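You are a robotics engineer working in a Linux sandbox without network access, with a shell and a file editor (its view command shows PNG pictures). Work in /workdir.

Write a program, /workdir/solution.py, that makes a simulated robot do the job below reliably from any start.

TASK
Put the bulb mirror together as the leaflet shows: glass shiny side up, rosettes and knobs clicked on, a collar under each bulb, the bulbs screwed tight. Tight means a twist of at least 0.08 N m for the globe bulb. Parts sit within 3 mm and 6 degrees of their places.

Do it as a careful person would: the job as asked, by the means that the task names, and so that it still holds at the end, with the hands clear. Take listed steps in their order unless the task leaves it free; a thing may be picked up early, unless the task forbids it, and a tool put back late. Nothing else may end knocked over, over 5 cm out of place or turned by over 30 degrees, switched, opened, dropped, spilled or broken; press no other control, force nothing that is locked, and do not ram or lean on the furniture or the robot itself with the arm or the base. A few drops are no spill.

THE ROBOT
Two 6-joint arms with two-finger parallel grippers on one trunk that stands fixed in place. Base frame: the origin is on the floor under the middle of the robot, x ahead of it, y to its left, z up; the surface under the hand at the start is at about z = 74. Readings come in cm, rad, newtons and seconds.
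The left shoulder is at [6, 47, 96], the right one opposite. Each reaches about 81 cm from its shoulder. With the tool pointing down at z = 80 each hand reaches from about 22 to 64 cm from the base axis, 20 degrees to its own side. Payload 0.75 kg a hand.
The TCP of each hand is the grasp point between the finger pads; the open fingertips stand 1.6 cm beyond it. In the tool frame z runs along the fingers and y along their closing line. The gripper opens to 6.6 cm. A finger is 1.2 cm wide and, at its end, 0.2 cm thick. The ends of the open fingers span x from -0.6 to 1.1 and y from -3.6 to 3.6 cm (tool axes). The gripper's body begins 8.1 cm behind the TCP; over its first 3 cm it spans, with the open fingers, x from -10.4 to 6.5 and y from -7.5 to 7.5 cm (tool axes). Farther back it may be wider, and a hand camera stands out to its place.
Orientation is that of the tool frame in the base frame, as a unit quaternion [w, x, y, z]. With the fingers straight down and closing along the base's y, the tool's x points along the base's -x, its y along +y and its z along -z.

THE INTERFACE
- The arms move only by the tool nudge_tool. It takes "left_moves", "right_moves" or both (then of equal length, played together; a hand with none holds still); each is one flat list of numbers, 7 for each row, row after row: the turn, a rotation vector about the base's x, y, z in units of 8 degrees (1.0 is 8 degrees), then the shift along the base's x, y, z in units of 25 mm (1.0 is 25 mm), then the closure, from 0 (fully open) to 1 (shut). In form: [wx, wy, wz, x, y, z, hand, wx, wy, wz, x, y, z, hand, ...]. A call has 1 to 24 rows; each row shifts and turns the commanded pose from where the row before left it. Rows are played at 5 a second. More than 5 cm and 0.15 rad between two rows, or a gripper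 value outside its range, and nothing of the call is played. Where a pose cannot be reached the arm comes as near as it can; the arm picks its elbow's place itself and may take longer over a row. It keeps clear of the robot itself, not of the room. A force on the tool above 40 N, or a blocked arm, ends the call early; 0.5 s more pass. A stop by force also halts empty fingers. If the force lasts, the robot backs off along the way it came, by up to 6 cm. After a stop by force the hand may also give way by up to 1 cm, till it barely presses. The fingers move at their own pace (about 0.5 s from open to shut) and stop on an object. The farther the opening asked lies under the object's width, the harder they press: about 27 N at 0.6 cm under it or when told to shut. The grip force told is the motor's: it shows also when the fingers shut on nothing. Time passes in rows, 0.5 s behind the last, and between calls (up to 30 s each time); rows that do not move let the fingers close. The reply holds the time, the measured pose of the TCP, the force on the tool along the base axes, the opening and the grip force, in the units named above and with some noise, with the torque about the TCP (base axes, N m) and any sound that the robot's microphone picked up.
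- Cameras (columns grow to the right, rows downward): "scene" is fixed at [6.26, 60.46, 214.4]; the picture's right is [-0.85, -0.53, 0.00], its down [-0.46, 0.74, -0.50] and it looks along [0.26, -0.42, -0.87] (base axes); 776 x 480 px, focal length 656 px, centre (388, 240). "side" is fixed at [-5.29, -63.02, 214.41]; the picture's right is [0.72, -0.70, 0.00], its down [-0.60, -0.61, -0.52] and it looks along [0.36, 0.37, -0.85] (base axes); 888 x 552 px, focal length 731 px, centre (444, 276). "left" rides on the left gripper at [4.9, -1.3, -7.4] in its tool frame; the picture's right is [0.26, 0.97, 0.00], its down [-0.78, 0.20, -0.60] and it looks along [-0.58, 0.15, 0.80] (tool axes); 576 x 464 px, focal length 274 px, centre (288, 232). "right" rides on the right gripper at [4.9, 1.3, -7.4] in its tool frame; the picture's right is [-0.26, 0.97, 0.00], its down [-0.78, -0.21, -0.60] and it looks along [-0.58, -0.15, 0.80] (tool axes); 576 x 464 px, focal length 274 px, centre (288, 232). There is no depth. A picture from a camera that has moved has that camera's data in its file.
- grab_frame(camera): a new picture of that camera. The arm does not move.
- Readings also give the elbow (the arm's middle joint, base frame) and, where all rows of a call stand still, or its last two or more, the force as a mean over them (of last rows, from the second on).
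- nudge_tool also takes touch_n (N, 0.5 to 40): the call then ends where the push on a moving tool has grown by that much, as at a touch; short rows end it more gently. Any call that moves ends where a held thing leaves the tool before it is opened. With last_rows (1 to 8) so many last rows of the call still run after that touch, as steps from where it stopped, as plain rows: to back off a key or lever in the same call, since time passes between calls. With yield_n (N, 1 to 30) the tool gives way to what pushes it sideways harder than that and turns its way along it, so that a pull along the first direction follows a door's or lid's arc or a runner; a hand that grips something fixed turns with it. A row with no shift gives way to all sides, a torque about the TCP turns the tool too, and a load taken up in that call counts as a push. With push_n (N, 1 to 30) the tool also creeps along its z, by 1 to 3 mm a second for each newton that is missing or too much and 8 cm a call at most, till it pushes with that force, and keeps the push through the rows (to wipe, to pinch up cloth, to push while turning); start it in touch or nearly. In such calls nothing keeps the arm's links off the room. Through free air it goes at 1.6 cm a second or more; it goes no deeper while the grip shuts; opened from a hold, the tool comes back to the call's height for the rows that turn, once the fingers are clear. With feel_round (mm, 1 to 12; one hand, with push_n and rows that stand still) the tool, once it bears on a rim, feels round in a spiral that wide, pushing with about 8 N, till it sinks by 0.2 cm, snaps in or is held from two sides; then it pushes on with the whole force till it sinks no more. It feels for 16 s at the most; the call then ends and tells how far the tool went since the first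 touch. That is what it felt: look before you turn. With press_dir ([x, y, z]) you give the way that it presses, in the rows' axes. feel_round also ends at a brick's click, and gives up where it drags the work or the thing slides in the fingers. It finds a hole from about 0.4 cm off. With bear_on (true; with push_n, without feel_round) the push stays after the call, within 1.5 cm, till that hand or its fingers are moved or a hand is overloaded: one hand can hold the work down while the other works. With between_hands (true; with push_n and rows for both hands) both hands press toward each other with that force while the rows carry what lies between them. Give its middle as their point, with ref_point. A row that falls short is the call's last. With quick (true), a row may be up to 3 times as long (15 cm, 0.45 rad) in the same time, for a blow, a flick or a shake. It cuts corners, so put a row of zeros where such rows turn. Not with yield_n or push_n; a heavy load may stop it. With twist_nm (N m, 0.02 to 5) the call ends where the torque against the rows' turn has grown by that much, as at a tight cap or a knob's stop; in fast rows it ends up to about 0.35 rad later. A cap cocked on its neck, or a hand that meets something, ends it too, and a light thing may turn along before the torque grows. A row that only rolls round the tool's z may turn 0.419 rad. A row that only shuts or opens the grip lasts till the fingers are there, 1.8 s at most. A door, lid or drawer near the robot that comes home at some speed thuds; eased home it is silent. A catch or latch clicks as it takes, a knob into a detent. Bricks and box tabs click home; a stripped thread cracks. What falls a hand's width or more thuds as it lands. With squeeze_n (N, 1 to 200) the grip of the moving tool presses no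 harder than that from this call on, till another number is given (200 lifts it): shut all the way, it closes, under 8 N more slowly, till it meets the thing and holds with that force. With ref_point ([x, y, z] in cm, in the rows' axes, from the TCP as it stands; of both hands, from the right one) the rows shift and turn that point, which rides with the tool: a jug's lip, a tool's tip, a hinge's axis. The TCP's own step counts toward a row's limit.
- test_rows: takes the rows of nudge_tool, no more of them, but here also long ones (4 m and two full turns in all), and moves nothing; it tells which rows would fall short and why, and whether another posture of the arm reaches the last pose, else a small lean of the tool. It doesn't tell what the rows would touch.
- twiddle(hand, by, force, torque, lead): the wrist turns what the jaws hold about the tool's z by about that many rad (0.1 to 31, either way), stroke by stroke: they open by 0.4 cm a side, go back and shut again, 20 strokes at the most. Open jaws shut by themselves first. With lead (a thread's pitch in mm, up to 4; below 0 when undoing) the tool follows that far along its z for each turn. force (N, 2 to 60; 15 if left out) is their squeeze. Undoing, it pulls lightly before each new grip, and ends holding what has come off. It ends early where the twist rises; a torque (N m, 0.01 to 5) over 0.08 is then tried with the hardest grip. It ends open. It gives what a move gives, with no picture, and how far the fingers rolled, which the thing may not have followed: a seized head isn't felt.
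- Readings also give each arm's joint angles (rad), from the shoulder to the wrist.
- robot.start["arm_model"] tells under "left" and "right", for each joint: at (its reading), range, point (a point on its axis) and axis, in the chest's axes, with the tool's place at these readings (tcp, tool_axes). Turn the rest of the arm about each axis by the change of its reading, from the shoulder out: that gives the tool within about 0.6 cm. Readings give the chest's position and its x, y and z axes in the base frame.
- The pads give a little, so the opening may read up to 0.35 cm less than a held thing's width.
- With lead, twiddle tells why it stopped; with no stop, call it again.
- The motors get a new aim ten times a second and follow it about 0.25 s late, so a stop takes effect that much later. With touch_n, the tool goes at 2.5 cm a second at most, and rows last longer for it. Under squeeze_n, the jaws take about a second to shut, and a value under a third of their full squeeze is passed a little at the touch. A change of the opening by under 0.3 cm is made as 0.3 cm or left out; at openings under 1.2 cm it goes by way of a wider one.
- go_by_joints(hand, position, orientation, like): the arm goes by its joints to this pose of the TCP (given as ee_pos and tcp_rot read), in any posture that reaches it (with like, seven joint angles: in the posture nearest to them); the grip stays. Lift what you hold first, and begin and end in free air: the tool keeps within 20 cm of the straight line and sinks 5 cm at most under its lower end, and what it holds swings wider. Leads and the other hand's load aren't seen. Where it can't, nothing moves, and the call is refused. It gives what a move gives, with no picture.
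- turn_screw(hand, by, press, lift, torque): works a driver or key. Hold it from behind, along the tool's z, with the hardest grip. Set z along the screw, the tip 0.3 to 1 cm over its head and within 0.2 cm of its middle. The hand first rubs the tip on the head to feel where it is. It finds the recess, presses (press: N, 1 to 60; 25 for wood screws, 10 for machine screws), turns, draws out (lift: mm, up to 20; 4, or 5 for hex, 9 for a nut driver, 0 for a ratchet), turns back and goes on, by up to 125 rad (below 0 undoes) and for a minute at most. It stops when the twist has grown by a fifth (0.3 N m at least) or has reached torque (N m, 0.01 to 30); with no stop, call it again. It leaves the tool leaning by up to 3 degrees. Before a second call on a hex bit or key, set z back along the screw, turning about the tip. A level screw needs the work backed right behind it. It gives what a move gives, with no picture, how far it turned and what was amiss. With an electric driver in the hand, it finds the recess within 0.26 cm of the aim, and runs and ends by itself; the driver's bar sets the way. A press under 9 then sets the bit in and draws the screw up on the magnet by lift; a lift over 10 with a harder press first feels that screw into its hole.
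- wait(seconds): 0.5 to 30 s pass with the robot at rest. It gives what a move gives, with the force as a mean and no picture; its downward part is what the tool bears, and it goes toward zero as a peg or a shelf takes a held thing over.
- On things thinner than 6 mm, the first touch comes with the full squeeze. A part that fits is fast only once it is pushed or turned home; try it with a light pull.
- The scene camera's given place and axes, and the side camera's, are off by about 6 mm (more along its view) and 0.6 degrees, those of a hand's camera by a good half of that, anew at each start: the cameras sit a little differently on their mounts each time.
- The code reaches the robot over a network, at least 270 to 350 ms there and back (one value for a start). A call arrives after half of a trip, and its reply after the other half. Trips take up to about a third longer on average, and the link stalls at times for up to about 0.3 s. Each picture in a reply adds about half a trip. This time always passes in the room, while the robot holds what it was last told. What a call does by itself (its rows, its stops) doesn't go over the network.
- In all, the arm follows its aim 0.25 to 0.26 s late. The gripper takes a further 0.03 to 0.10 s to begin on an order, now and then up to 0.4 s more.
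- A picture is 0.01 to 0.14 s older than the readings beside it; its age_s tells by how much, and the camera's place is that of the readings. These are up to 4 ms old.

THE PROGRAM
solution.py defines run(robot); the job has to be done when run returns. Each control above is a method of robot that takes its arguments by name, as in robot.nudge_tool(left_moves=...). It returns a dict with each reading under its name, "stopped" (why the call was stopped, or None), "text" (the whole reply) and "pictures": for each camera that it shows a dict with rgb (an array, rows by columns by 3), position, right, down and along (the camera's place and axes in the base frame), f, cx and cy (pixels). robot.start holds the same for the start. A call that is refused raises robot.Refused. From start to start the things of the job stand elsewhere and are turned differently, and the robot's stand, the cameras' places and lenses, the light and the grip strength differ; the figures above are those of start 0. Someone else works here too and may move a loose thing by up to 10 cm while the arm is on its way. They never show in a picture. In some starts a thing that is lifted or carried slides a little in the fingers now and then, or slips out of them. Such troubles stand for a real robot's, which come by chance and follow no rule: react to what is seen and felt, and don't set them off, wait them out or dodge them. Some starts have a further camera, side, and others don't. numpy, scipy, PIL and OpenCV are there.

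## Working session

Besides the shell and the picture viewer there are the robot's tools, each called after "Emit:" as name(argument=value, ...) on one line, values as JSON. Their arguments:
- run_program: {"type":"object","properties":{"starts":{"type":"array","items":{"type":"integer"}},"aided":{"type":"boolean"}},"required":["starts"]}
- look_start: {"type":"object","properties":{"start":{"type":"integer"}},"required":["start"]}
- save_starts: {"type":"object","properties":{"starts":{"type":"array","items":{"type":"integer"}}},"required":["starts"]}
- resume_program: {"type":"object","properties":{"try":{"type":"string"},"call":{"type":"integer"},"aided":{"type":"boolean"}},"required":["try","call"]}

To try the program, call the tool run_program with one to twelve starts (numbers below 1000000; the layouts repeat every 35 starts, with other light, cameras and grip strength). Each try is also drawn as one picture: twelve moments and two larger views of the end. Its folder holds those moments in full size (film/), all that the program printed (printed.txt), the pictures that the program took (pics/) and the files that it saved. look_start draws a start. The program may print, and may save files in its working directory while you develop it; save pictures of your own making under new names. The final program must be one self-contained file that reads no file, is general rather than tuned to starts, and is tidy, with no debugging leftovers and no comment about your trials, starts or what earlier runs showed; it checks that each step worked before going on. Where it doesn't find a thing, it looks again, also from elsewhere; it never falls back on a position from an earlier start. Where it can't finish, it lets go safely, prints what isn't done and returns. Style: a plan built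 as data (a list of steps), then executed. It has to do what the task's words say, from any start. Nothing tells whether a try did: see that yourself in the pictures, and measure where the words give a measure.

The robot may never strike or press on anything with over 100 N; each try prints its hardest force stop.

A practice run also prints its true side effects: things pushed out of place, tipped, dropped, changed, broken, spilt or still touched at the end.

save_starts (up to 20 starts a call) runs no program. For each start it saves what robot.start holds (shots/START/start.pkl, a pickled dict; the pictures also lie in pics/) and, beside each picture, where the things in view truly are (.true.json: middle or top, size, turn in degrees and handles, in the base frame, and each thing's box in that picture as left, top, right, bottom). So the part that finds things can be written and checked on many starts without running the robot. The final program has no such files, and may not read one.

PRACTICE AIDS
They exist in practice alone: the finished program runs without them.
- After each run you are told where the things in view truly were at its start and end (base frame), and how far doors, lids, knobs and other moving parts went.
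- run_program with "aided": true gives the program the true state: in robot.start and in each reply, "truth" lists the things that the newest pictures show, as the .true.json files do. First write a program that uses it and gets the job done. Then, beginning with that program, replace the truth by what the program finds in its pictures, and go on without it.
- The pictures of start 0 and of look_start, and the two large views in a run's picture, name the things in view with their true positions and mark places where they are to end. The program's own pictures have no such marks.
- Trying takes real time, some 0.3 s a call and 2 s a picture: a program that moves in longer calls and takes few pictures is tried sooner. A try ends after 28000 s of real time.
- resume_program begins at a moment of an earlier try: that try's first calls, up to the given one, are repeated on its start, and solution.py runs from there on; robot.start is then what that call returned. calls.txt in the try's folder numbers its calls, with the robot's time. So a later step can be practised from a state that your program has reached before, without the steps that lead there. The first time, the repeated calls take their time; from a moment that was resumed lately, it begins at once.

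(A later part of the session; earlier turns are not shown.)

View /workdir/v/a.png

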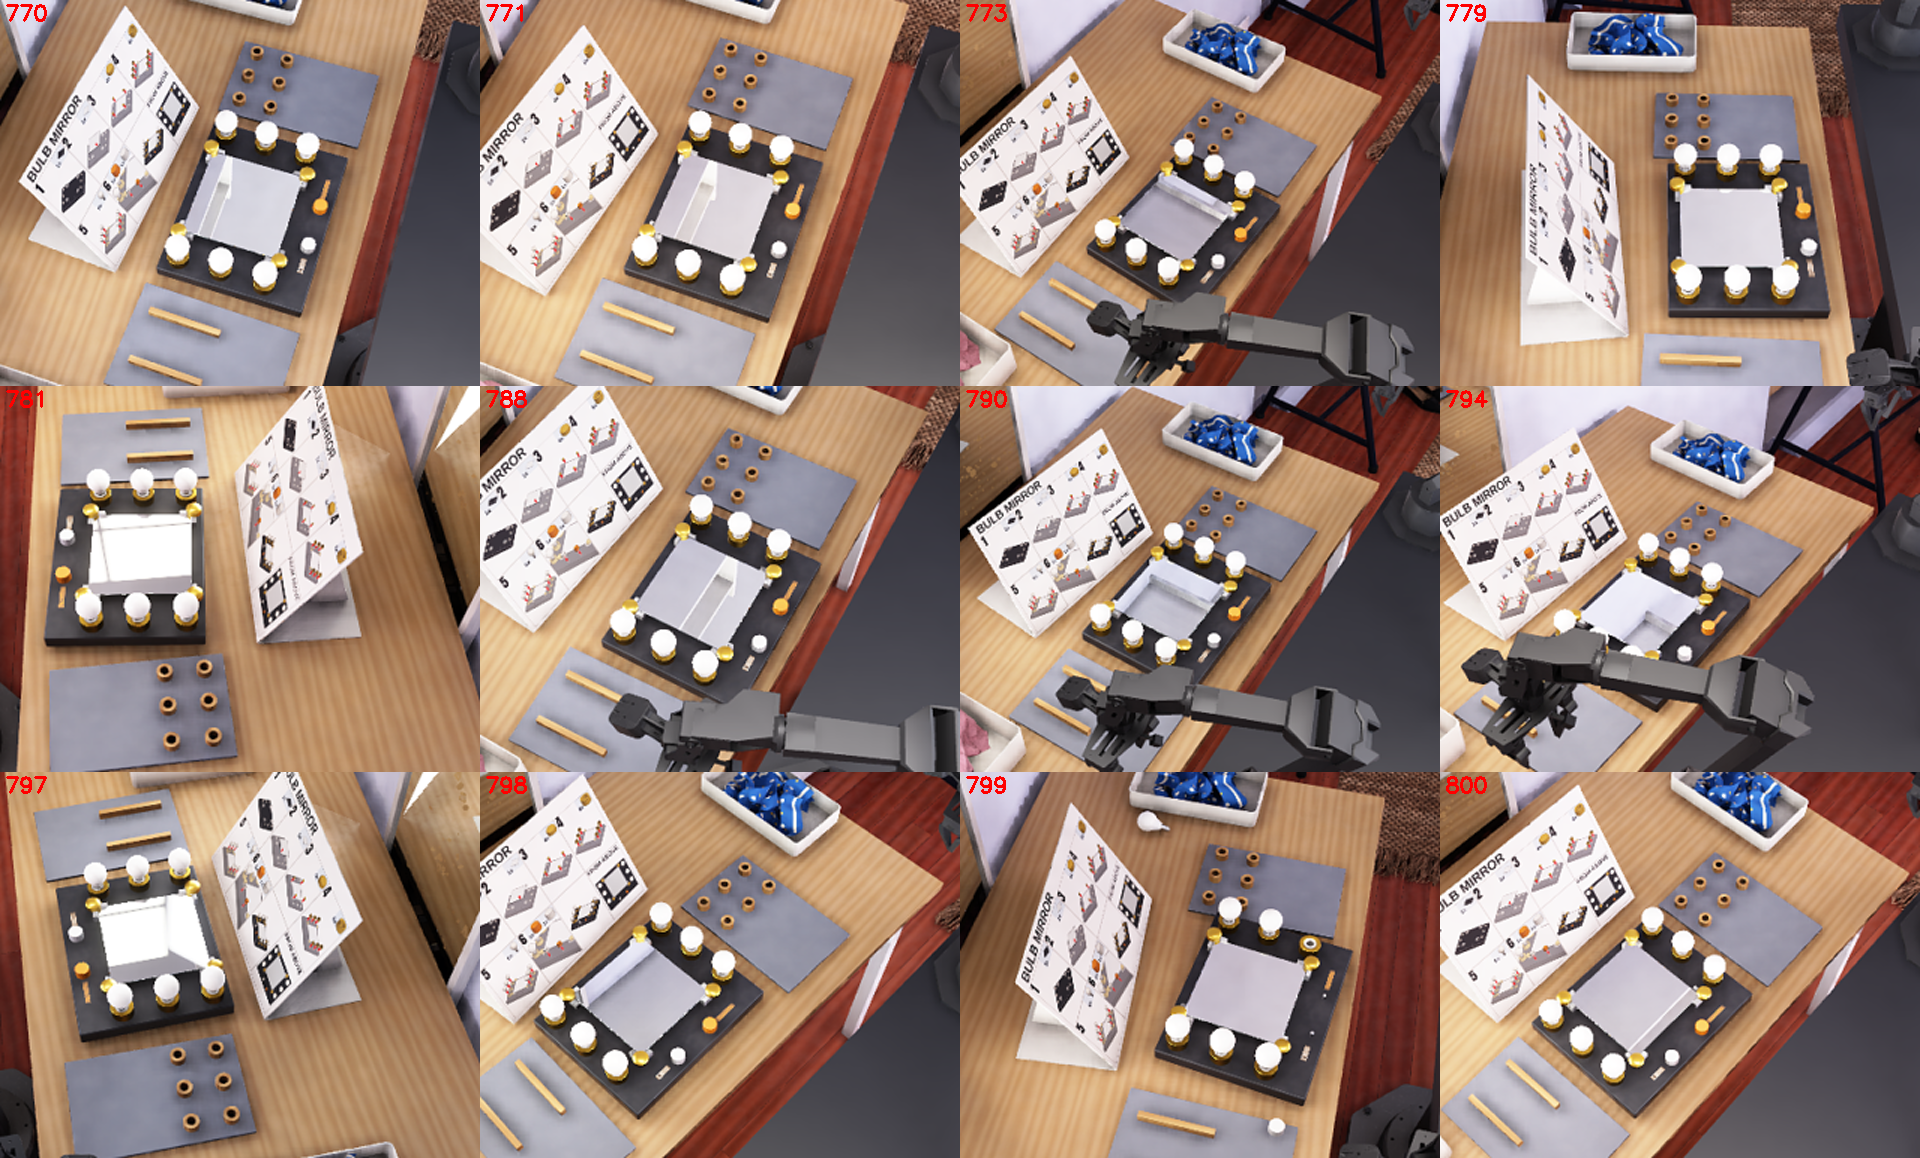

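View /workdir/v/b.png

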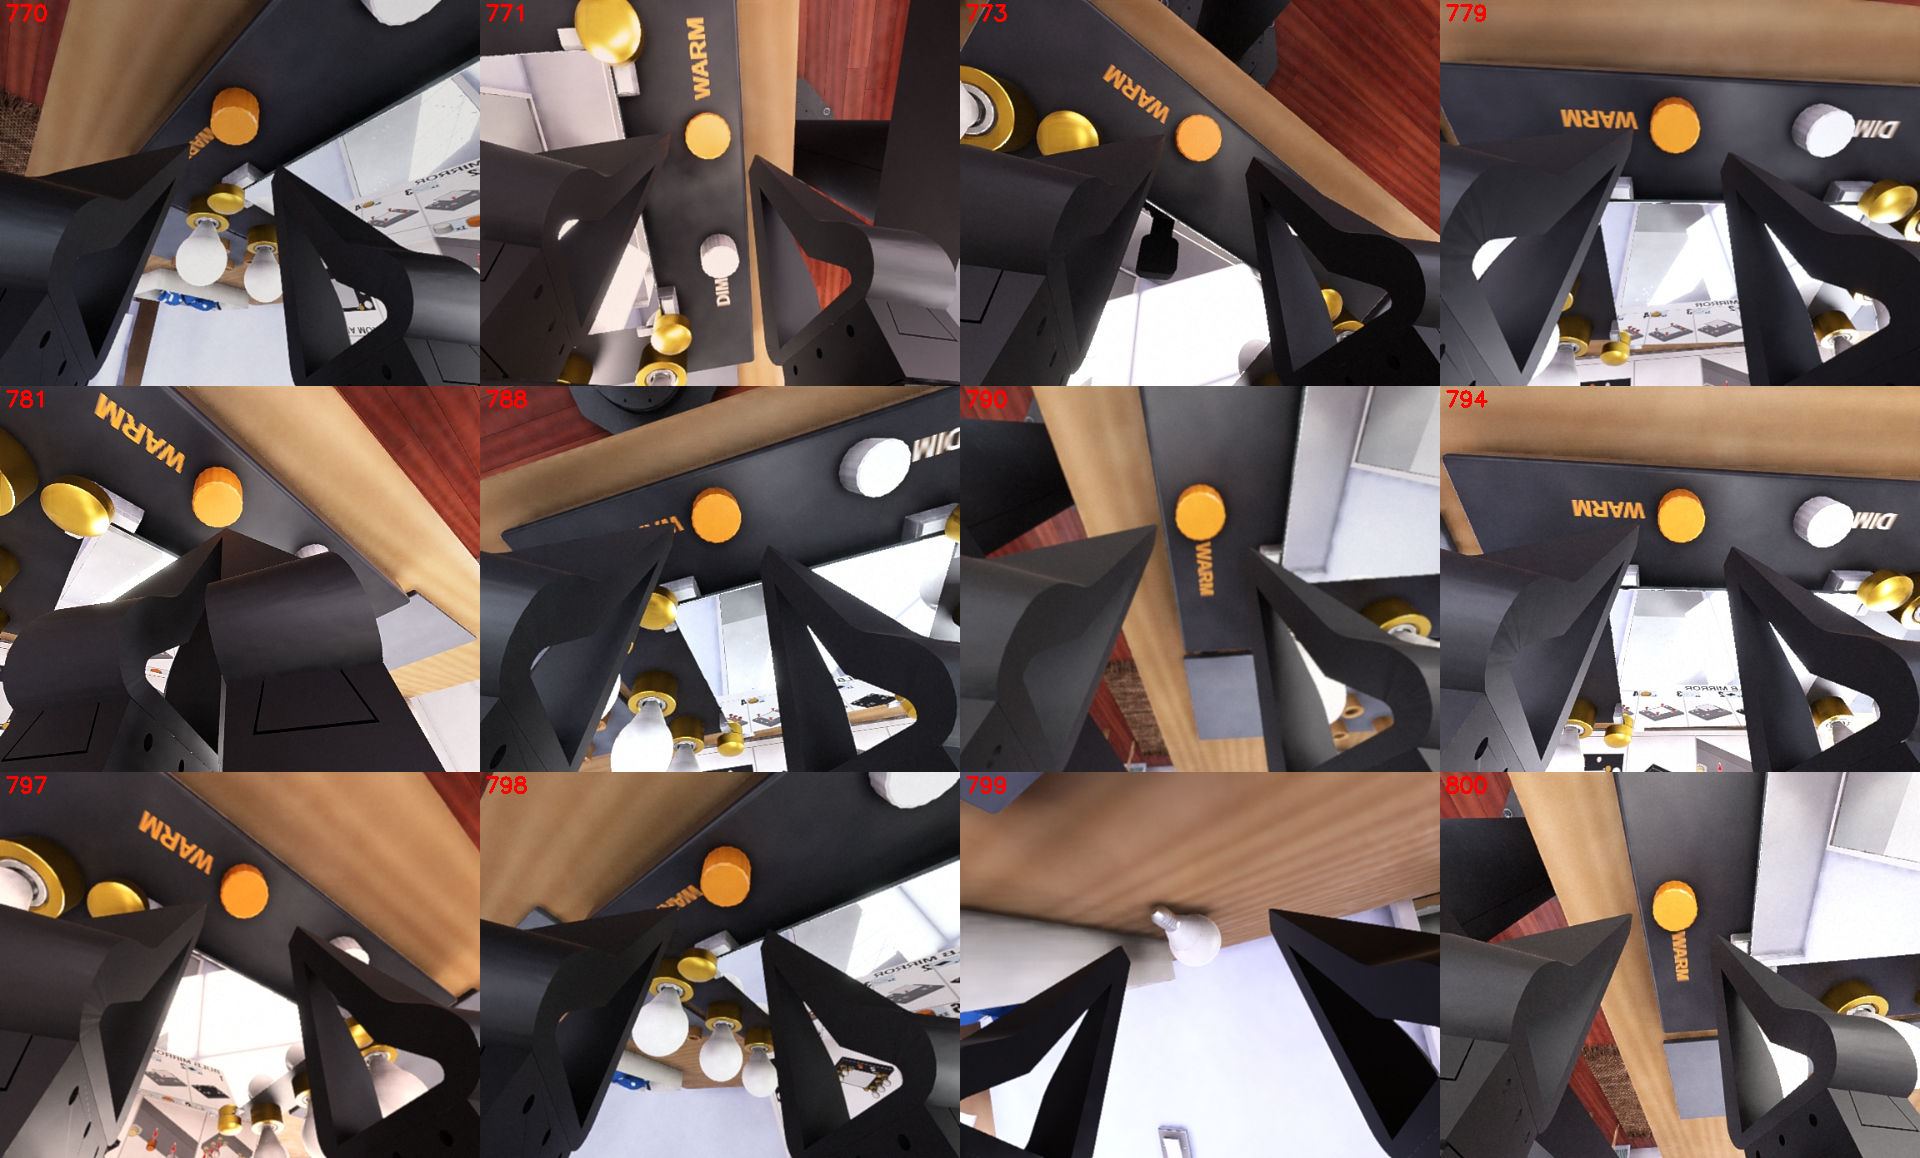

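```bash
cd /workdir; tail -120 runs/055_start799/calls.txt | cut -c1-170; ls runs/055_start799/pics | wc -l; cat dev/sh.py
```

```text
1439 3366.9 s nudge_tool
1440 3367.2 s grab_frame
1441 3376.5 s nudge_tool
1442 3380.4 s nudge_tool
1443 3380.7 s grab_frame
1444 3384.4 s nudge_tool
1445 3384.7 s grab_frame
1446 3389.1 s nudge_tool
1447 3393.8 s nudge_tool
1448 3394.1 s grab_frame
1449 3397.5 s nudge_tool
1450 3397.8 s grab_frame
1451 3406.7 s nudge_tool
1452 3410.9 s nudge_tool
1453 3411.2 s grab_frame
1454 3415.2 s nudge_tool
1455 3415.5 s grab_frame
1456 3419.8 s nudge_tool
1457 3420.1 s grab_frame
1458 3423.1 s nudge_tool
1459 3423.4 s grab_frame
1460 3427.6 s nudge_tool
1461 3431.4 s nudge_tool
1462 3431.8 s grab_frame
1463 3436.4 s nudge_tool
1464 3436.7 s grab_frame
1465 3439.8 s nudge_tool
1466 3440.1 s grab_frame
1467 3444.3 s nudge_tool
1468 3447.1 s nudge_tool
1469 3447.4 s grab_frame
1470 3451.0 s nudge_tool
1471 3451.3 s grab_frame
1472 3455.2 s nudge_tool
1473 3455.6 s grab_frame
1474 3459.2 s nudge_tool
1475 3459.5 s grab_frame
1476 3464.6 s nudge_tool
1477 3464.9 s grab_frame
1478 3472.5 s nudge_tool
1479 3477.5 s nudge_tool
1480 3477.8 s grab_frame
1481 3504.1 s nudge_tool
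1482 3505.3 s nudge_tool
1483 3506.7 s nudge_tool
1484 3508.8 s nudge_tool
1485 3510.2 s nudge_tool
1486 3514.8 s nudge_tool
1487 3518.7 s nudge_tool
1488 3519.0 s grab_frame
1489 3523.6 s nudge_tool
1490 3528.3 s nudge_tool
1491 3528.6 s grab_frame
1492 3532.0 s nudge_tool
1493 3532.3 s grab_frame
1494 3535.8 s nudge_tool
1495 3536.1 s grab_frame
1496 3540.9 s nudge_tool
1497 3541.2 s grab_frame
1498 3545.3 s nudge_tool
1499 3545.6 s grab_frame
1500 3549.3 s nudge_tool
1501 3549.6 s grab_frame
1502 3552.6 s nudge_tool
1503 3552.8 s grab_frame
1504 3558.8 s nudge_tool
1505 3559.2 s grab_frame
1506 3565.4 s nudge_tool
1507 3568.6 s nudge_tool
1508 3568.9 s grab_frame
1509 3579.5 s nudge_tool
1510 3579.8 s grab_frame
1511 3585.5 s nudge_tool
1512 3589.4 s nudge_tool
1513 3589.7 s grab_frame
1514 3593.3 s nudge_tool
1515 3593.6 s grab_frame
1516 3598.0 s nudge_tool
1517 3602.7 s nudge_tool
1518 3603.1 s grab_frame
1519 3606.2 s nudge_tool
1520 3606.6 s grab_frame
1521 3614.4 s nudge_tool
1522 3614.7 s grab_frame
1523 3640.4 s nudge_tool
1524 3641.6 s nudge_tool
1525 3643.1 s nudge_tool
1526 3645.1 s nudge_tool
1527 3646.5 s nudge_tool
1528 3651.1 s nudge_tool
1529 3655.0 s nudge_tool
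1530 3655.2 s grab_frame
1531 3659.7 s nudge_tool
1532 3664.4 s nudge_tool
1533 3664.7 s grab_frame
1534 3667.8 s nudge_tool
1535 3668.1 s grab_frame
1536 3671.6 s nudge_tool
1537 3671.9 s grab_frame
1538 3676.6 s nudge_tool
1539 3676.9 s grab_frame
1540 3681.1 s nudge_tool
1541 3681.4 s grab_frame
1542 3684.9 s nudge_tool
1543 3685.2 s grab_frame
1544 3688.0 s nudge_tool
1545 3688.3 s grab_frame
1546 3694.2 s nudge_tool
1547 3694.5 s grab_frame
1548 3700.6 s nudge_tool
1549 3703.8 s nudge_tool
1550 3704.1 s grab_frame
1551 3713.5 s nudge_tool
1552 3713.8 s grab_frame
1553 3738.3 s nudge_tool
1554 3739.5 s nudge_tool
1555 3741.0 s nudge_tool
1556 3743.0 s nudge_tool
1557 3744.4 s nudge_tool
1558 3749.1 s nudge_tool
816
import sys,glob,cv2,numpy as np
# sh.py run name cols n...
run,name,cols=sys.argv[1],sys.argv[2],int(sys.argv[3]); T=[]
W=1320//cols
for n in sys.argv[4:]:
    p=glob.glob(f'/workdir/runs/{run}/pics/{int(n):03d}_*.png')[0]; im=cv2.resize(cv2.imread(p),(W,int(W*464/576)),interpolation=cv2.INTER_AREA)
    cv2.putText(im,p.split('/')[-1][:-4],(5,20),0,.6,(0,0,255),2); T.append(im)
while len(T)%cols: T.append(np.zeros_like(T[0]))
cv2.imwrite(f'/workdir/v/{name}.png',np.vstack([np.hstack(T[i:i+cols]) for i in range(0,len(T),cols)]))
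```

```bash
cd /workdir; grep -n -E "twiddle|wait|go_by" runs/055_start799/calls.txt | tail -30; ls runs/055_start799/pics | grep png | tr '\n' ' ' | fold -w 200 | tail -22; cat dev/src/h_parts.py
```

```text
1:1 2.5 s go_by_joints
6:6 8.7 s go_by_joints
ng 1255_left.png 1259_left.png 1262_right.png 1264_right.png 1267_right.png 1269_right.png 126_right.png 1271_right.png 1273_right.png 1275_right.png 1277_right.png 1280_right.png 1283_left.png 1285_l
eft.png 1288_right.png 1290_right.png 1293_left.png 1295_left.png 1297_left.png 1299_left.png 1302_right.png 1304_right.png 1306_right.png 1309_left.png 130_left.png 1311_left.png 1313_left.png 1315_l
eft.png 1317_left.png 1321_right.png 1329_left.png 132_left.png 1332_right.png 1334_right.png 1336_right.png 1338_right.png 1340_right.png 1342_right.png 1344_right.png 1346_right.png 1349_right.png 1
352_left.png 1354_left.png 1357_right.png 1359_right.png 1362_left.png 1364_left.png 1366_left.png 1369_right.png 136_right.png 1371_right.png 1374_right.png 1377_left.png 1379_left.png 1381_left.png 
1383_left.png 1385_left.png 1388_right.png 138_right.png 1396_left.png 1399_right.png 1401_right.png 1403_right.png 1405_right.png 1407_right.png 1409_right.png 140_right.png 1411_right.png 1413_right
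.png 1416_right.png 1418_right.png 1427_left.png 142_right.png 1430_right.png 1432_right.png 1434_right.png 1436_right.png 1438_right.png 1440_right.png 1442_right.png 1444_right.png 1447_right.png 14
50_left.png 1452_left.png 1455_right.png 1457_right.png 145_right.png 1460_left.png 1462_left.png 1464_left.png 1466_left.png 1469_right.png 1471_right.png 1473_right.png 1476_left.png 1478_left.png 1
47_right.png 1480_left.png 1482_left.png 1484_left.png 1488_right.png 1496_left.png 1499_right.png 149_right.png 1501_right.png 1503_right.png 1505_right.png 1507_right.png 1509_right.png 1511_right.p
ng 1513_right.png 1516_right.png 1519_left.png 1521_left.png 1524_right.png 1526_right.png 1529_left.png 152_right.png 1531_left.png 1533_left.png 1535_left.png 1538_right.png 1540_right.png 1543_righ
t.png 1546_left.png 1548_left.png 154_right.png 1550_left.png 1552_left.png 1554_left.png 1557_right.png 1565_left.png 1568_right.png 156_right.png 1570_right.png 1572_right.png 1574_right.png 1576_ri
ght.png 1578_right.png 1580_right.png 1582_right.png 1585_right.png 1587_right.png 1590_left.png 1592_left.png 1595_right.png 1597_right.png 1599_right.png 159_left.png 1608_left.png 1611_right.png 16
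13_right.png 1615_right.png 1617_right.png 1619_right.png 1621_right.png 1623_right.png 1625_right.png 1628_right.png 162_left.png 1630_right.png 164_left.png 167_right.png 170_right.png 172_right.png
 175_left.png 178_left.png 180_left.png 182_left.png 185_left.png 188_right.png 190_right.png 193_right.png 195_right.png 197_right.png 199_right.png 203_left.png 205_left.png 217_right.png 230_right.
png 242_left.png 244_left.png 249_left.png 273_left.png 275_left.png 278_right.png 280_right.png 290_left.png 292_left.png 295_right.png 298_right.png 301_left.png 308_left.png 310_left.png 312_left.p
ng 323_left.png 325_left.png 333_left.png 335_left.png 342_left.png 345_right.png 352_right.png 354_right.png 356_right.png 371_right.png 374_left.png 381_left.png 384_left.png 386_left.png 396_left.p
ng 398_left.png 407_left.png 410_left.png 412_left.png 422_left.png 425_right.png 431_right.png 433_right.png 440_right.png 443_left.png 449_left.png 451_left.png 453_left.png 464_left.png 467_right.p
ng 473_right.png 476_right.png 478_right.png 487_right.png 490_right.png 497_right.png 499_right.png 505_right.png 508_left.png 516_left.png 518_left.png 520_left.png 535_left.png 538_right.png 544_ri
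ght.png 547_right.png 549_right.png 559_right.png 561_right.png 567_right.png 569_right.png 575_right.png 578_left.png 585_left.png 587_left.png 589_left.png 598_left.png 601_right.png 607_right.png 6
09_right.png 611_right.png 621_right.png 624_left.png 626_left.png 629_right.png 631_right.png 633_right.png 639_right.png 641_right.png 643_right.png 651_right.png 655_right.png 658_left.png 666_left
.png 668_left.png 670_left.png 679_left.png 683_left.png 686_left.png 743_left.png 746_right.png 752_right.png 754_right.png 756_right.png 766_right.png 770_right.png 773_right.png 848_right.png 850_r
ight.png 856_right.png 858_right.png 860_right.png 866_right.png 870_right.png 874_left.png 880_left.png 882_left.png 884_left.png 890_left.png 894_left.png 896_left.png 950_left.png 953_right.png 961
_right.png 964_right.png 970_right.png 972_right.png 974_right.png 976_right.png 982_right.png 984_right.png 987_right.png 994_right.png 998_right.png 

# ---------------------------------------------------------------- picking and placing

LEAST_TURNS, MOST_TURNS = 2.9, 4.4
EASY_REACH, MOST_DRAWN = 71.5, 4.1
SEEKING = [[np.zeros(3)] + [level((turn + radius) * 2 * np.pi / count) * radius for turn in range(count)]
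           for radius, count in ((0, 1), (.15, 4), (.22, 5), (.3, 7))]


class Fitter(Hands):
    """Takes the loose parts to their slots."""

    hop = None

    def draw_frame_nearer(self):
        """Where a far pin lies at the limit of the arms' reach, draws the frame a little nearer by a socket."""
        for _ in range(3):
            self.check_frame()
            frame = self.eyes.frame
            beyond = [min(norm((frame((*at, 0)) - arm.shoulder)[:2]) for arm in self.arms) - EASY_REACH for at in PINS[:2]]
            way = min(1.2 * max(beyond), MOST_DRAWN - norm(frame.p - self.first_place))
            if way < .6:
                return
            socket = Pose(frame((*SOCKETS[4 + np.argmax(beyond)], PLATE_Z)))
            grip = side_grip(SOCKET, 10 * DEG, 1.8)
            poses = socket @ spun(grip.pose)
            arm, best = self.easiest(poses, grip.opening, 20 * (1 - abs(poses.R[..., 1] @ frame.R[:, 0])))
            arm.closure = 1 - grip.opening / OPENING
            self.go(arm, arm.solve(poses[best].shifted(UP * 5)))
            arm.move(poses[best], speed=5)
            arm.aim(TIP, poses[best](TIP))
            arm.grip(0, 20)
            arm.grip(0, 200)
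            start = arm.pose
            arm.move(start.shifted(-frame.R[:, 0] * min(way + 1, 3.5)), speed=3, loaded=True)
            self.eyes.guess_frame(self.eyes.state[:3] + (arm.pose.p - start.p) * (1, 1, 0))
            self.let_go(arm, grip.opening)

    def fit(self, slot):
        """Brings a part to its slot, by way of other places where one hand cannot do it."""
        table = self.table
        for _ in range(8):
            self.check_frame()
            parts = self.sure_parts(slot.kind)
            place = slot.pose(self.eyes.frame).p
            in_the_way = [part for part in parts if norm((part.centre - place)[:2]) < 2 * slot.kind.radius]
            for part in in_the_way:
                if norm((part.pose.p - place)[:2]) < .35 and part.pose.p[2] < slot.home + .35 and part.axis[2] > .99:
                    table.loose.remove(part)
                    table.placed[slot] = slot.home
                    return
            self.hop = hop = self.next_hop(in_the_way or parts, slot)
            if hop.rolling:
                self.roll(hop)
            elif self.pick(hop):
                self.put(hop, [hop.site])
            if slot in table.placed:
                return
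        raise Trouble(f"the {slot.kind.name} does not get to its place")

    def next_hop(self, parts, slot):
        """The first hop of the easiest route; the harder that is for a bulb, the more means are thought of."""
        table, arms = self.table, self.arms

        def harder_than(limit):
            return slot.kind is BULB and all(hop.cost > limit for hop in hops)

        hops = plan_hops(table, arms, parts, slot, grips_of(slot.kind))
        if harder_than(HARD_ROUTE):
            hops = plan_hops(table, arms, parts, slot, grips_of(BULB) + skew_grips())
        if harder_than(HARDEST_ROUTE):
            hops += [hop for part in parts if part.axis[2] < .6 for hop in plan_rolls(table, arms, part, slot)]
        if not hops:
            raise Trouble(f"no {slot.kind.name} is within reach")
        return min(hops, key=lambda hop: hop.cost)

    def free_hands(self):
        """Puts aside what a hand still holds and draws both hands up; tells whether a part was put aside."""
        put_aside = False
        for arm in self.arms:
            if arm.load and arm.width > self.hop.grip.width - 1:
                put_aside = self.put_aside(self.hop)
            arm.load = None
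            if arm.pose.p[2] < 88:
                self.let_go(arm, min(OPENING, arm.width + 1.2))
            arm.grip(OPENING, 200)
        return put_aside

    def put_aside(self, hop):
        """Sets the held part down at a free place, or else lowers it onto whatever is under it."""
        arm, table = hop.arm, self.table
        sites = [site for site in stopovers(table, table.ground(), hop.part.kind)
                 if site.slot not in (hop.goal, hop.site.slot or hop.goal)]
        sites += [Site(hop.part.pose)] * bool(hop.part.kind is not BULB or hop.part.axis[2] < .9)
        with suppress(Trouble):
            arm.move(arm.pose.shifted(UP * 2.5), speed=4, loaded=True)
        for drop in (0, .5, 1):
            with suppress(Trouble):
                if arm.load and arm.width > hop.grip.width - 1:
                    self.put(hop, [Site(site.pose.shifted(UP * drop), site.slot) for site in sites if not (drop and site.slot)])
                    return not drop
        if arm.load and arm.width > hop.grip.width - 1:
            points = arm.pose(np.vstack([finger_points(arm.width), *arm.load.solids]))
            arm.move(arm.pose.shifted(-UP * (points[:, 2] - table.ground().around(points)[:, 0]).min()), speed=4, loaded=True)
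        return False

    def way_in(self, arm, pose, opening, ground):
        """The direction from which the hand comes to a pose: partly along its fingers, where there is room."""
        slanted = unit(UP - pose.R[:, 2])
        costs = efforts(arm, stacked([pose.shifted(slanted * out) for out in (0, 1, 2, 3.5, 5, 7)]), ground, opening)
        return slanted if costs[1:].max() <= costs[0] + 1 else UP

    def reach_round(self, hop):
        """Brings the open fingers round a part and gives it as seen. If it lies otherwise than was thought, only notes that."""
        arm, part, grip, table = hop.arm, hop.part, hop.grip, self.table
        hold = Pose(R=rot_z(hop.spin)) @ grip.pose
        way = self.way_in(arm, part.pose @ hold, grip.opening, table.ground(without=part))
        arm.closure = 1 - grip.opening / OPENING
        self.go(arm, arm.solve((part.pose @ hold).shifted(way * 6.5)))
        view = self.look(arm)
        table.loose.remove(part)
        seen = self.find_again(view, part)
        pose = Pose(seen.pose.p, swing(part.axis, seen.axis) @ part.pose.R) @ hold
        elsewhere = norm(seen.centre - part.centre) > .7 or angle_between(seen.axis, part.axis) > 12 * DEG
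        if elsewhere or not arm.chain([arm.pose, pose.shifted(way * 1.5), pose], arm.joints):
            table.loose.append(Part(seen.kind, seen.pose, UNSURE if elsewhere else 1.0))
            return None
        arm.move(pose.shifted(way * 1.5), speed=10)
        arm.move(pose, speed=4)
        arm.aim(TIP, pose(TIP), within=.14, tries=2)
        return seen

    def roll(self, hop):
        """Rolls a lying bulb to the hop's site, with the fingertips loosely round its globe."""
        arm, angle = hop.arm, wrap(heading(hop.site.pose.R[:, 2]) - heading(hop.part.axis))
        if bulb := self.reach_round(hop):
            arm.grip(2 * GLOBE_R + .8)
            arc = [rolled(bulb, angle * share) for share in (.25, .5, .75, 1)]
            arm.move(*(arm.pose.shifted(rolling_shift(arm.pose, bulb, step)) for step in arc), speed=1.5, loaded=True)
            self.let_go(arm, OPENING)
            self.table.loose.append(Part(BULB, arc[-1].pose, UNSURE))

    def pick(self, hop):
        """Takes up a part, and tells whether it was where it was thought to be."""
        arm, part, grip, table = hop.arm, hop.part, hop.grip, self.table
        seen = self.reach_round(hop)
        if seen is None:
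            return False
        arm.grip(0, 15 if part.kind is BULB else 20)
        if hop.goal.clicks:
            arm.grip(0, 200)
        if not grip.width - .8 < arm.width < (grip.width + grip.opening) / 2:
            raise Trouble(f"the fingers did not close on the {part.kind.name}")
        if part.kind is BULB and abs(part.pose.p[2] - MAT_Z) < .4 and part.axis[2] > .9:
            table.loose.append(Part(STAND, Pose((*seen.pose.p[:2], MAT_Z))))
        arm.load = between_fingers(seen.seen_from(arm.pose.inverse()), grip)
        self.eyes.doubt_frame(.2 * (seen.pose.p[2] > PLATE_Z - .5))
        if not self.lift(arm):
            self.let_go(arm, grip.opening)
            table.loose.append(seen)
            raise Trouble(f"the {part.kind.name} does not come up")
        self.check_load(arm, grip)
        return True

    def lift(self, arm):
        """Lifts the held part, a little at first, and tells whether it comes. Where a thread has caught, it turns it back."""
        point = arm.load.pose.p
        height = arm.pose(point)[2]

        def rise(by):
            arm.creep(point, arm.pose(point) * (1, 1, 0) + UP * (height + by), loaded=True)
            return arm.pose(point)[2] > height + by / 2

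        for _ in range(4):
            if rise(1.3) and rise(3.0):
                return True
            self.eyes.doubt_frame(.4)
            arm.relax()
            with suppress(Trouble):
                arm.move(pose_with(point, arm.pose(point), rot_z(15 * DEG) @ arm.pose.R), speed=5, loaded=True)
        return False

    def find_again(self, view, part):
        """A part as a picture from close by shows it."""
        upright = part.axis[2] > .999
        tilt = .015 if upright or part.kind is BULB else .1
        spread = np.diag(np.array([.3, .3, .1 if upright else .25, tilt, tilt, tilt]) ** 2)
        seen = fit_part([view], part, spread=spread, wobble=.02, reaches=(.6, .4, .3, .2, .12, .08),
                        by_shade=part.kind is not BULB)
        if seen.match < .45:
            raise Trouble(f"the {part.kind.name} is no longer where it was")
        return part_at(part.kind, seen.centre) if upright else seen

    def check_load(self, arm, grip, least=.35):
        """Sees how the part really sits in the fingers, and tells whether the picture bears that out."""
        if arm.width < grip.width - 1:
            raise Trouble(f"the {arm.load.kind.name} has slipped out")
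        view = copy.copy(self.look(arm))
        view.hidden = np.zeros_like(view.hidden)
        seen = fit_load(view, arm.load, grip)
        if seen.match > least:
            arm.load = seen
        return seen.match > least

    def put(self, hop, sites):
        """Sets the held part down at the easiest of these sites, and into its slot if it has one."""
        arm, grip, table, kind = hop.arm, hop.grip, self.table, hop.part.kind
        for offsets in SEEKING:
            site, over = self.carry(arm, grip, sites)
            slot, seen = site.slot, self.check_load(arm, grip)
            arm.move(over(.9), speed=6)
            if slot is None:
                arm.move(over(-.15), speed=3, loaded=True)
                break
            if not (self.check_load(arm, grip) or seen):
                raise Trouble(f"the {kind.name} cannot be made out in the fingers")
            arm.move(over(.6), speed=3)
            if self.set_in(arm, slot, offsets) and self.sits_in(arm, slot, grip):
                break
            arm.relax()
            arm.creep(arm.load.pose.p, arm.pose(arm.load.pose.p) * (1, 1, 0) + UP * (slot.top + 2.6), loaded=True)
            self.eyes.doubt_frame(.4)
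            self.check_load(arm, grip)
            self.check_frame()
        else:
            raise Trouble(f"the {kind.name} does not go into its place")
        part = arm.load.seen_from(arm.pose)
        if slot is hop.goal:
            table.placed[slot] = slot.home + .25 * slot.clicks
        elif slot:
            table.loose.append(Part(kind, slot.pose(self.eyes.frame)))
        else:
            table.loose.append(table.at_rest(Part(kind, part.pose, 1.0 if part.axis[2] > .99 else UNSURE)))
        self.let_go(arm, grip.opening)
        if slot is hop.goal and slot.clicks and "snap" in arm.heard:
            table.make_fast(slot)
        view = self.look(arm)
        if slot is hop.goal and slot not in table.fast:
            self.confirm(slot, [view])

    def carry(self, arm, grip, sites):
        """Takes the held part over the easiest of these sites; gives that, and the tool's pose for a height over it."""
        poses = stacked([site.pose @ spun(arm.load.pose.inverse()) for site in sites])
        if not sites or not np.isfinite(costs := efforts(arm, poses, self.table.ground(), grip.opening)).any():
            raise Trouble(f"the {arm.load.kind.name} cannot be set down as it is held")
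        best = np.unravel_index(costs.argmin(), costs.shape)
        site, R, slot = sites[best[0]], poses[best].R, sites[best[0]].slot

        def over(height):
            goal = slot.pose(self.eyes.frame).shifted(UP * (slot.top - slot.home)) if slot else site.pose
            return pose_with(arm.load.pose.p, goal.p + UP * height, swing(R @ arm.load.axis, goal.R[:, 2]) @ R)

        self.go(arm, arm.solve(over(2.6)))
        return site, over

    def sits_in(self, arm, slot, grip):
        """Whether the held part may be let go: it has clicked, or the picture does not show it askew or beside its place."""
        if slot.kind is COLLAR or slot.clicks and "snap" in arm.heard:
            return True
        arm.relax()
        if not self.check_load(arm, grip, .45):
            return True
        part = arm.load.seen_from(arm.pose)
        return norm((part.pose.p - slot.pose(self.eyes.frame).p)[:2]) < .45 and angle_between(part.axis, UP) < 12 * DEG

    def shows(self, slot, views, within):
        """Whether these pictures, or else new ones from close by, show a slot's part so near to where it should be."""
        return self.offset_in(slot, views) < within or self.offset_in(slot, self.look_near(slot.pose(self.eyes.frame).p)) < within

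    def confirm(self, slot, views):
        """Makes sure that a slot's part is seen at its place; if not, it counts as missing again."""
        if not self.shows(slot, views, 1.0 if slot.kind is BULB else .5):
            self.table.vacate(slot)
            raise Trouble(f"the {slot.kind.name} is not at its place")

    def press_home(self, slot):
        """Presses with the shut fingers on a part that sits on its pin, till it clicks."""
        self.check_frame()
        part = Part(slot.kind, slot.pose(self.eyes.frame))
        poses = pose_with(TIP, part.pose(UP * (slot.kind.height + 1)), DOWNWARD)
        arm, best = self.easiest(poses, 0, 8 * (1 + DOWNWARD[:, 2, 2]))
        arm.closure = 1
        self.go(arm, arm.solve(poses[best].shifted(UP * 2.5)))
        self.look(arm)
        top = slot.pose(self.eyes.frame)(UP * slot.kind.height)
        arm.move(pose_with(TIP, top + UP * 1.0, poses[best].R), speed=5)
        arm.aim(TIP, top + UP * .6)
        arm.heard = ""
        arm.creep(TIP, top - UP * .2, loaded=True)
        for _ in range(8):
            if "snap" not in arm.heard:
                arm.lean_on(TIP, -UP * 4)
        if "snap" in arm.heard:
            self.table.make_fast(slot)
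        self.eyes.doubt_frame(.1)
        self.let_go(arm, 0)
        arm.grip(OPENING)
        if slot not in self.table.fast:
            self.confirm(slot, [self.look(arm)])
            raise Trouble(f"the {slot.kind.name} does not click")

    def easiest(self, poses, width, extra=0):
        """The arm that works best at one of these poses, and which pose that is."""
        costs = np.array([efforts(arm, poses, self.table.ground(), width) + extra for arm in self.arms])
        which, best = np.unravel_index(costs.argmin(), costs.shape)
        return self.arms[which], best

    def set_in(self, arm, slot, offsets):
        """Lowers the part onto its pin or into its hole, trying at these offsets from it; tells whether it went home."""
        point, place = arm.load.pose.p, slot.pose(self.eyes.frame).shifted(UP * (slot.top - slot.home)).p
        arm.heard = ""

        def below(z):
            return arm.pose(point)[2] < z

        def near(target, distance):
            return norm((arm.pose(point) - target)[:2]) < distance

        def clicked():
            return slot.clicks and "snap" in arm.heard

        def entered():
            return clicked() or below(slot.top - .38)

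        self.eyes.doubt_frame(.15)
        for offset in offsets:
            arm.hover(point, place + offset, .5)
            arm.dip(point, slot.top - .4)
            if slot.kind is BULB:
                arm.creep(point, place + offset - UP * .9, speed=2, loaded=True)
            for push in range(0 if slot.kind is BULB else 5):
                if not entered() and near(place + offset, .24) and (push < 3 or below(slot.top - .17)):
                    arm.lean_on(point, -UP * 3)
            if entered():
                break
            arm.dip(point, slot.top + .6)
        if not (clicked() or entered() and near(place, .55)):
            return False
        if not clicked() and not below(slot.home + .3):
            arm.creep(point, arm.pose(point) * (1, 1, 0) + UP * (slot.home - .35), loaded=True)
        for _ in range(4 if slot.clicks else not below(slot.home + .2)):
            if not clicked() and not below(slot.home - .3):
                arm.lean_on(point, -UP * 4)
        return clicked() or below(slot.home + slot.slack) and not below(slot.home - .7)

    def let_go(self, arm, opening):
        """Opens the fingers and draws the hand up; where it catches on something, it tries again with them wide open."""
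        arm.relax()
        part, arm.load = arm.load and arm.load.seen_from(arm.pose), None
        start = arm.pose
        for way in (self.way_in(arm, start, opening, self.table.ground(without=part)), UP, -start.R[:, 2]):
            arm.grip(opening, 200)
            arm.move(start.shifted(way * 5), speed=8, loaded=True)
            if norm(arm.pose.p - start.p - way * 5) < 2:
                return
            self.eyes.doubt_frame(.7)
            arm.move(start, speed=4, loaded=True)
            opening = OPENING
        raise Trouble(f"the {arm.name} hand does not come clear")

    def tighten(self, slot):
        """Turns a bulb clockwise till the twist has risen and the fingers slip on it, and sees that it has gone down."""
        table = self.table
        view = self.turn_bulb(slot)
        while not feels_tight(table.strokes[slot]):
            view = self.turn_bulb(slot)
        if not self.shows(slot, [view], .45):
            table.placed[slot], table.strokes[slot] = (slot.home + TIGHT_Z) / 2, []
            raise Trouble("the bulb has not gone all the way down")
        table.make_fast(slot)

    def turn_bulb(self, slot):
        """Makes strokes on a bulb till it feels tight or the frame has crept; gives a picture taken afterward."""
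        table = self.table
        self.check_frame()
        plan = plan_strokes(table, self.arms, slot)
        if plan is None:
            raise Trouble("no hand can turn the bulb")
        arm, grip, spins = plan
        turns = (spins[-1] - spins[0]) / (2 * np.pi)

        def at(spin):
            return Pose(self.eyes.frame((*slot.at, table.placed[slot])), rot_z(spin)) @ grip.pose

        def come_over():
            arm.closure = 1 - grip.opening / OPENING
            self.go(arm, arm.solve(at(spins[-1]).shifted(UP * 5.5)))

        def drawn_aside():
            return norm((arm.pose(GLOBE_PAD) - at(0)(GLOBE_PAD))[:2]) > .42

        come_over()
        if self.offset_in(slot, [self.look(arm)]) > 1:
            self.confirm(slot, [])
            come_over()
        arm.move(at(spins[-1]), speed=7)
        while True:
            arm.aim(GLOBE_PAD, at(spins[-1])(GLOBE_PAD), within=.17, tries=1)
            arm.grip(0, 10)
            crept = drawn_aside()
            table.placed[slot] = max(TIGHT_Z + .01, table.placed[slot] - THREAD_PITCH * turns)
            arm.move(*map(at, spins[-2::-1]), speed=25, loaded=True)
            table.strokes[slot].append((turns, arm.twist))
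            if crept or drawn_aside() or feels_tight(table.strokes[slot]):
                break
            arm.grip(grip.opening, 200)
            arm.move(*map(at, spins[1:]), speed=25)
        self.eyes.doubt_frame(.5 if crept else .2)
        self.let_go(arm, grip.opening)
        return self.look(arm)

    def offset_in(self, slot, views):
        """How far the pictures show a slot's part from where it should be; infinite if they do not show it."""
        part = Part(slot.kind, Pose(self.eyes.frame((*slot.at, self.table.placed[slot]))))
        bulbs = [other for other in self.table.mounted() if other.kind is BULB and norm(other.centre - part.centre) > .1]
        views = [view.without([solid for other in bulbs for solid in other.solids
                               if norm(other.centre - view.pose.p) < norm(part.centre - view.pose.p)]) for view in views]
        seen = fit_part(views, Part(GLOBE, part.pose) if slot.kind is BULB else part, shift=.4, tilt=.02, wobble=.05)
        return norm((seen.centre - part.centre) * (1, 1, 1 if slot.kind is BULB else .6)) if seen.match > .35 else np.inf

    def inspect(self):
        """Looks at the parts that lie loose in their slots; those that are not there count as missing again."""
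        views = [view for view in self.look_round(FRAME_LOOKS) if view.registered]
        if len(views) < 2:
            raise Trouble("the frame is not where it was")
        for slot in set(self.table.placed) - self.table.fast:
            with suppress(Trouble):
                self.confirm(slot, views)


def feels_tight(strokes):
    """Whether a bulb has had enough turns, and the twist of the last two strokes stands out from that of the others."""
    turns, twists = np.transpose(strokes)
    return turns.sum() > MOST_TURNS or turns.sum() > LEAST_TURNS and min(twists[-2:]) > np.median(twists[:-2]) + .11


def between_fingers(part, grip):
    """A part in the tool's frame, as the closed fingers centre and align it."""
    axis = part.axis if part.kind is BULB and grip.width > 2 else part.axis * (1, 0, 1)
    return part_at(part.kind, part.centre * (1, 0, 1), axis)


def fit_load(view, load, grip):
    """How a picture of the hand's own camera shows a part in its fingers."""
    def fitted(guess, lean, twist):
        spread = np.kron(np.eye(2), view.tool.R) * np.array([.25, .04, .25, twist, lean, twist])
        seen = fit_part([view], guess.seen_from(view.tool), spread=spread @ spread.T, wobble=.01,
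                        reaches=(.45, .3, .2, .12, .08, .06), by_shade=False)
        return seen.seen_from(view.tool.inverse())

    def best_of(guesses, lean, twist):
        fits = []
        for guess in guesses:
            fits.append(fitted(guess, lean, twist))
            if fits[0].match > .7:
                break
        return max(fits, key=lambda fit: fit.match - .3 * angle_between(fit.axis, load.axis)
                   - .1 * norm(fit.centre - load.centre))

    if load.kind is not BULB or grip.width < 2:
        return best_of([part_at(load.kind, load.centre + UP * slide, rot_y(turn) @ load.axis)
                        for slide in (0, .5, -.5) for turn in (0, .4, -.4)], .08, .01)
    slides = (0, 0, 0), (0, 0, .6), (-.6, 0, 0), (.6, 0, 0)
    seen = best_of([part_at(BULB, load.centre + slide, load.axis) for slide in slides], .001, .001)
    for reach in (60 * DEG, 3 * DEG):
        turns = np.linspace(-reach, reach, 61)[:, None], np.linspace(-1, 1, 21) * min(reach, 20 * DEG)
        lean, twist = np.arctan2(seen.axis[0], seen.axis[2]) + turns[0], np.arcsin(seen.axis[1]) + turns[1]
        axes = (rot_y(lean) @ rot_x(-twist))[..., 2].reshape(-1, 3)
        change = np.arccos(np.clip(axes @ load.axis, -1, 1))
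        evidence = neck_evidence(view, view.tool(seen.centre), axes @ view.tool.R.T)
        scores = evidence + 1.8 / (1 + (change / (7 * DEG)) ** 2) - .5 * change
        seen = fitted(part_at(BULB, seen.centre, axes[scores.argmax()]), .001, .001)
        seen.match *= evidence[scores.argmax()] > -.2
    return seen
```

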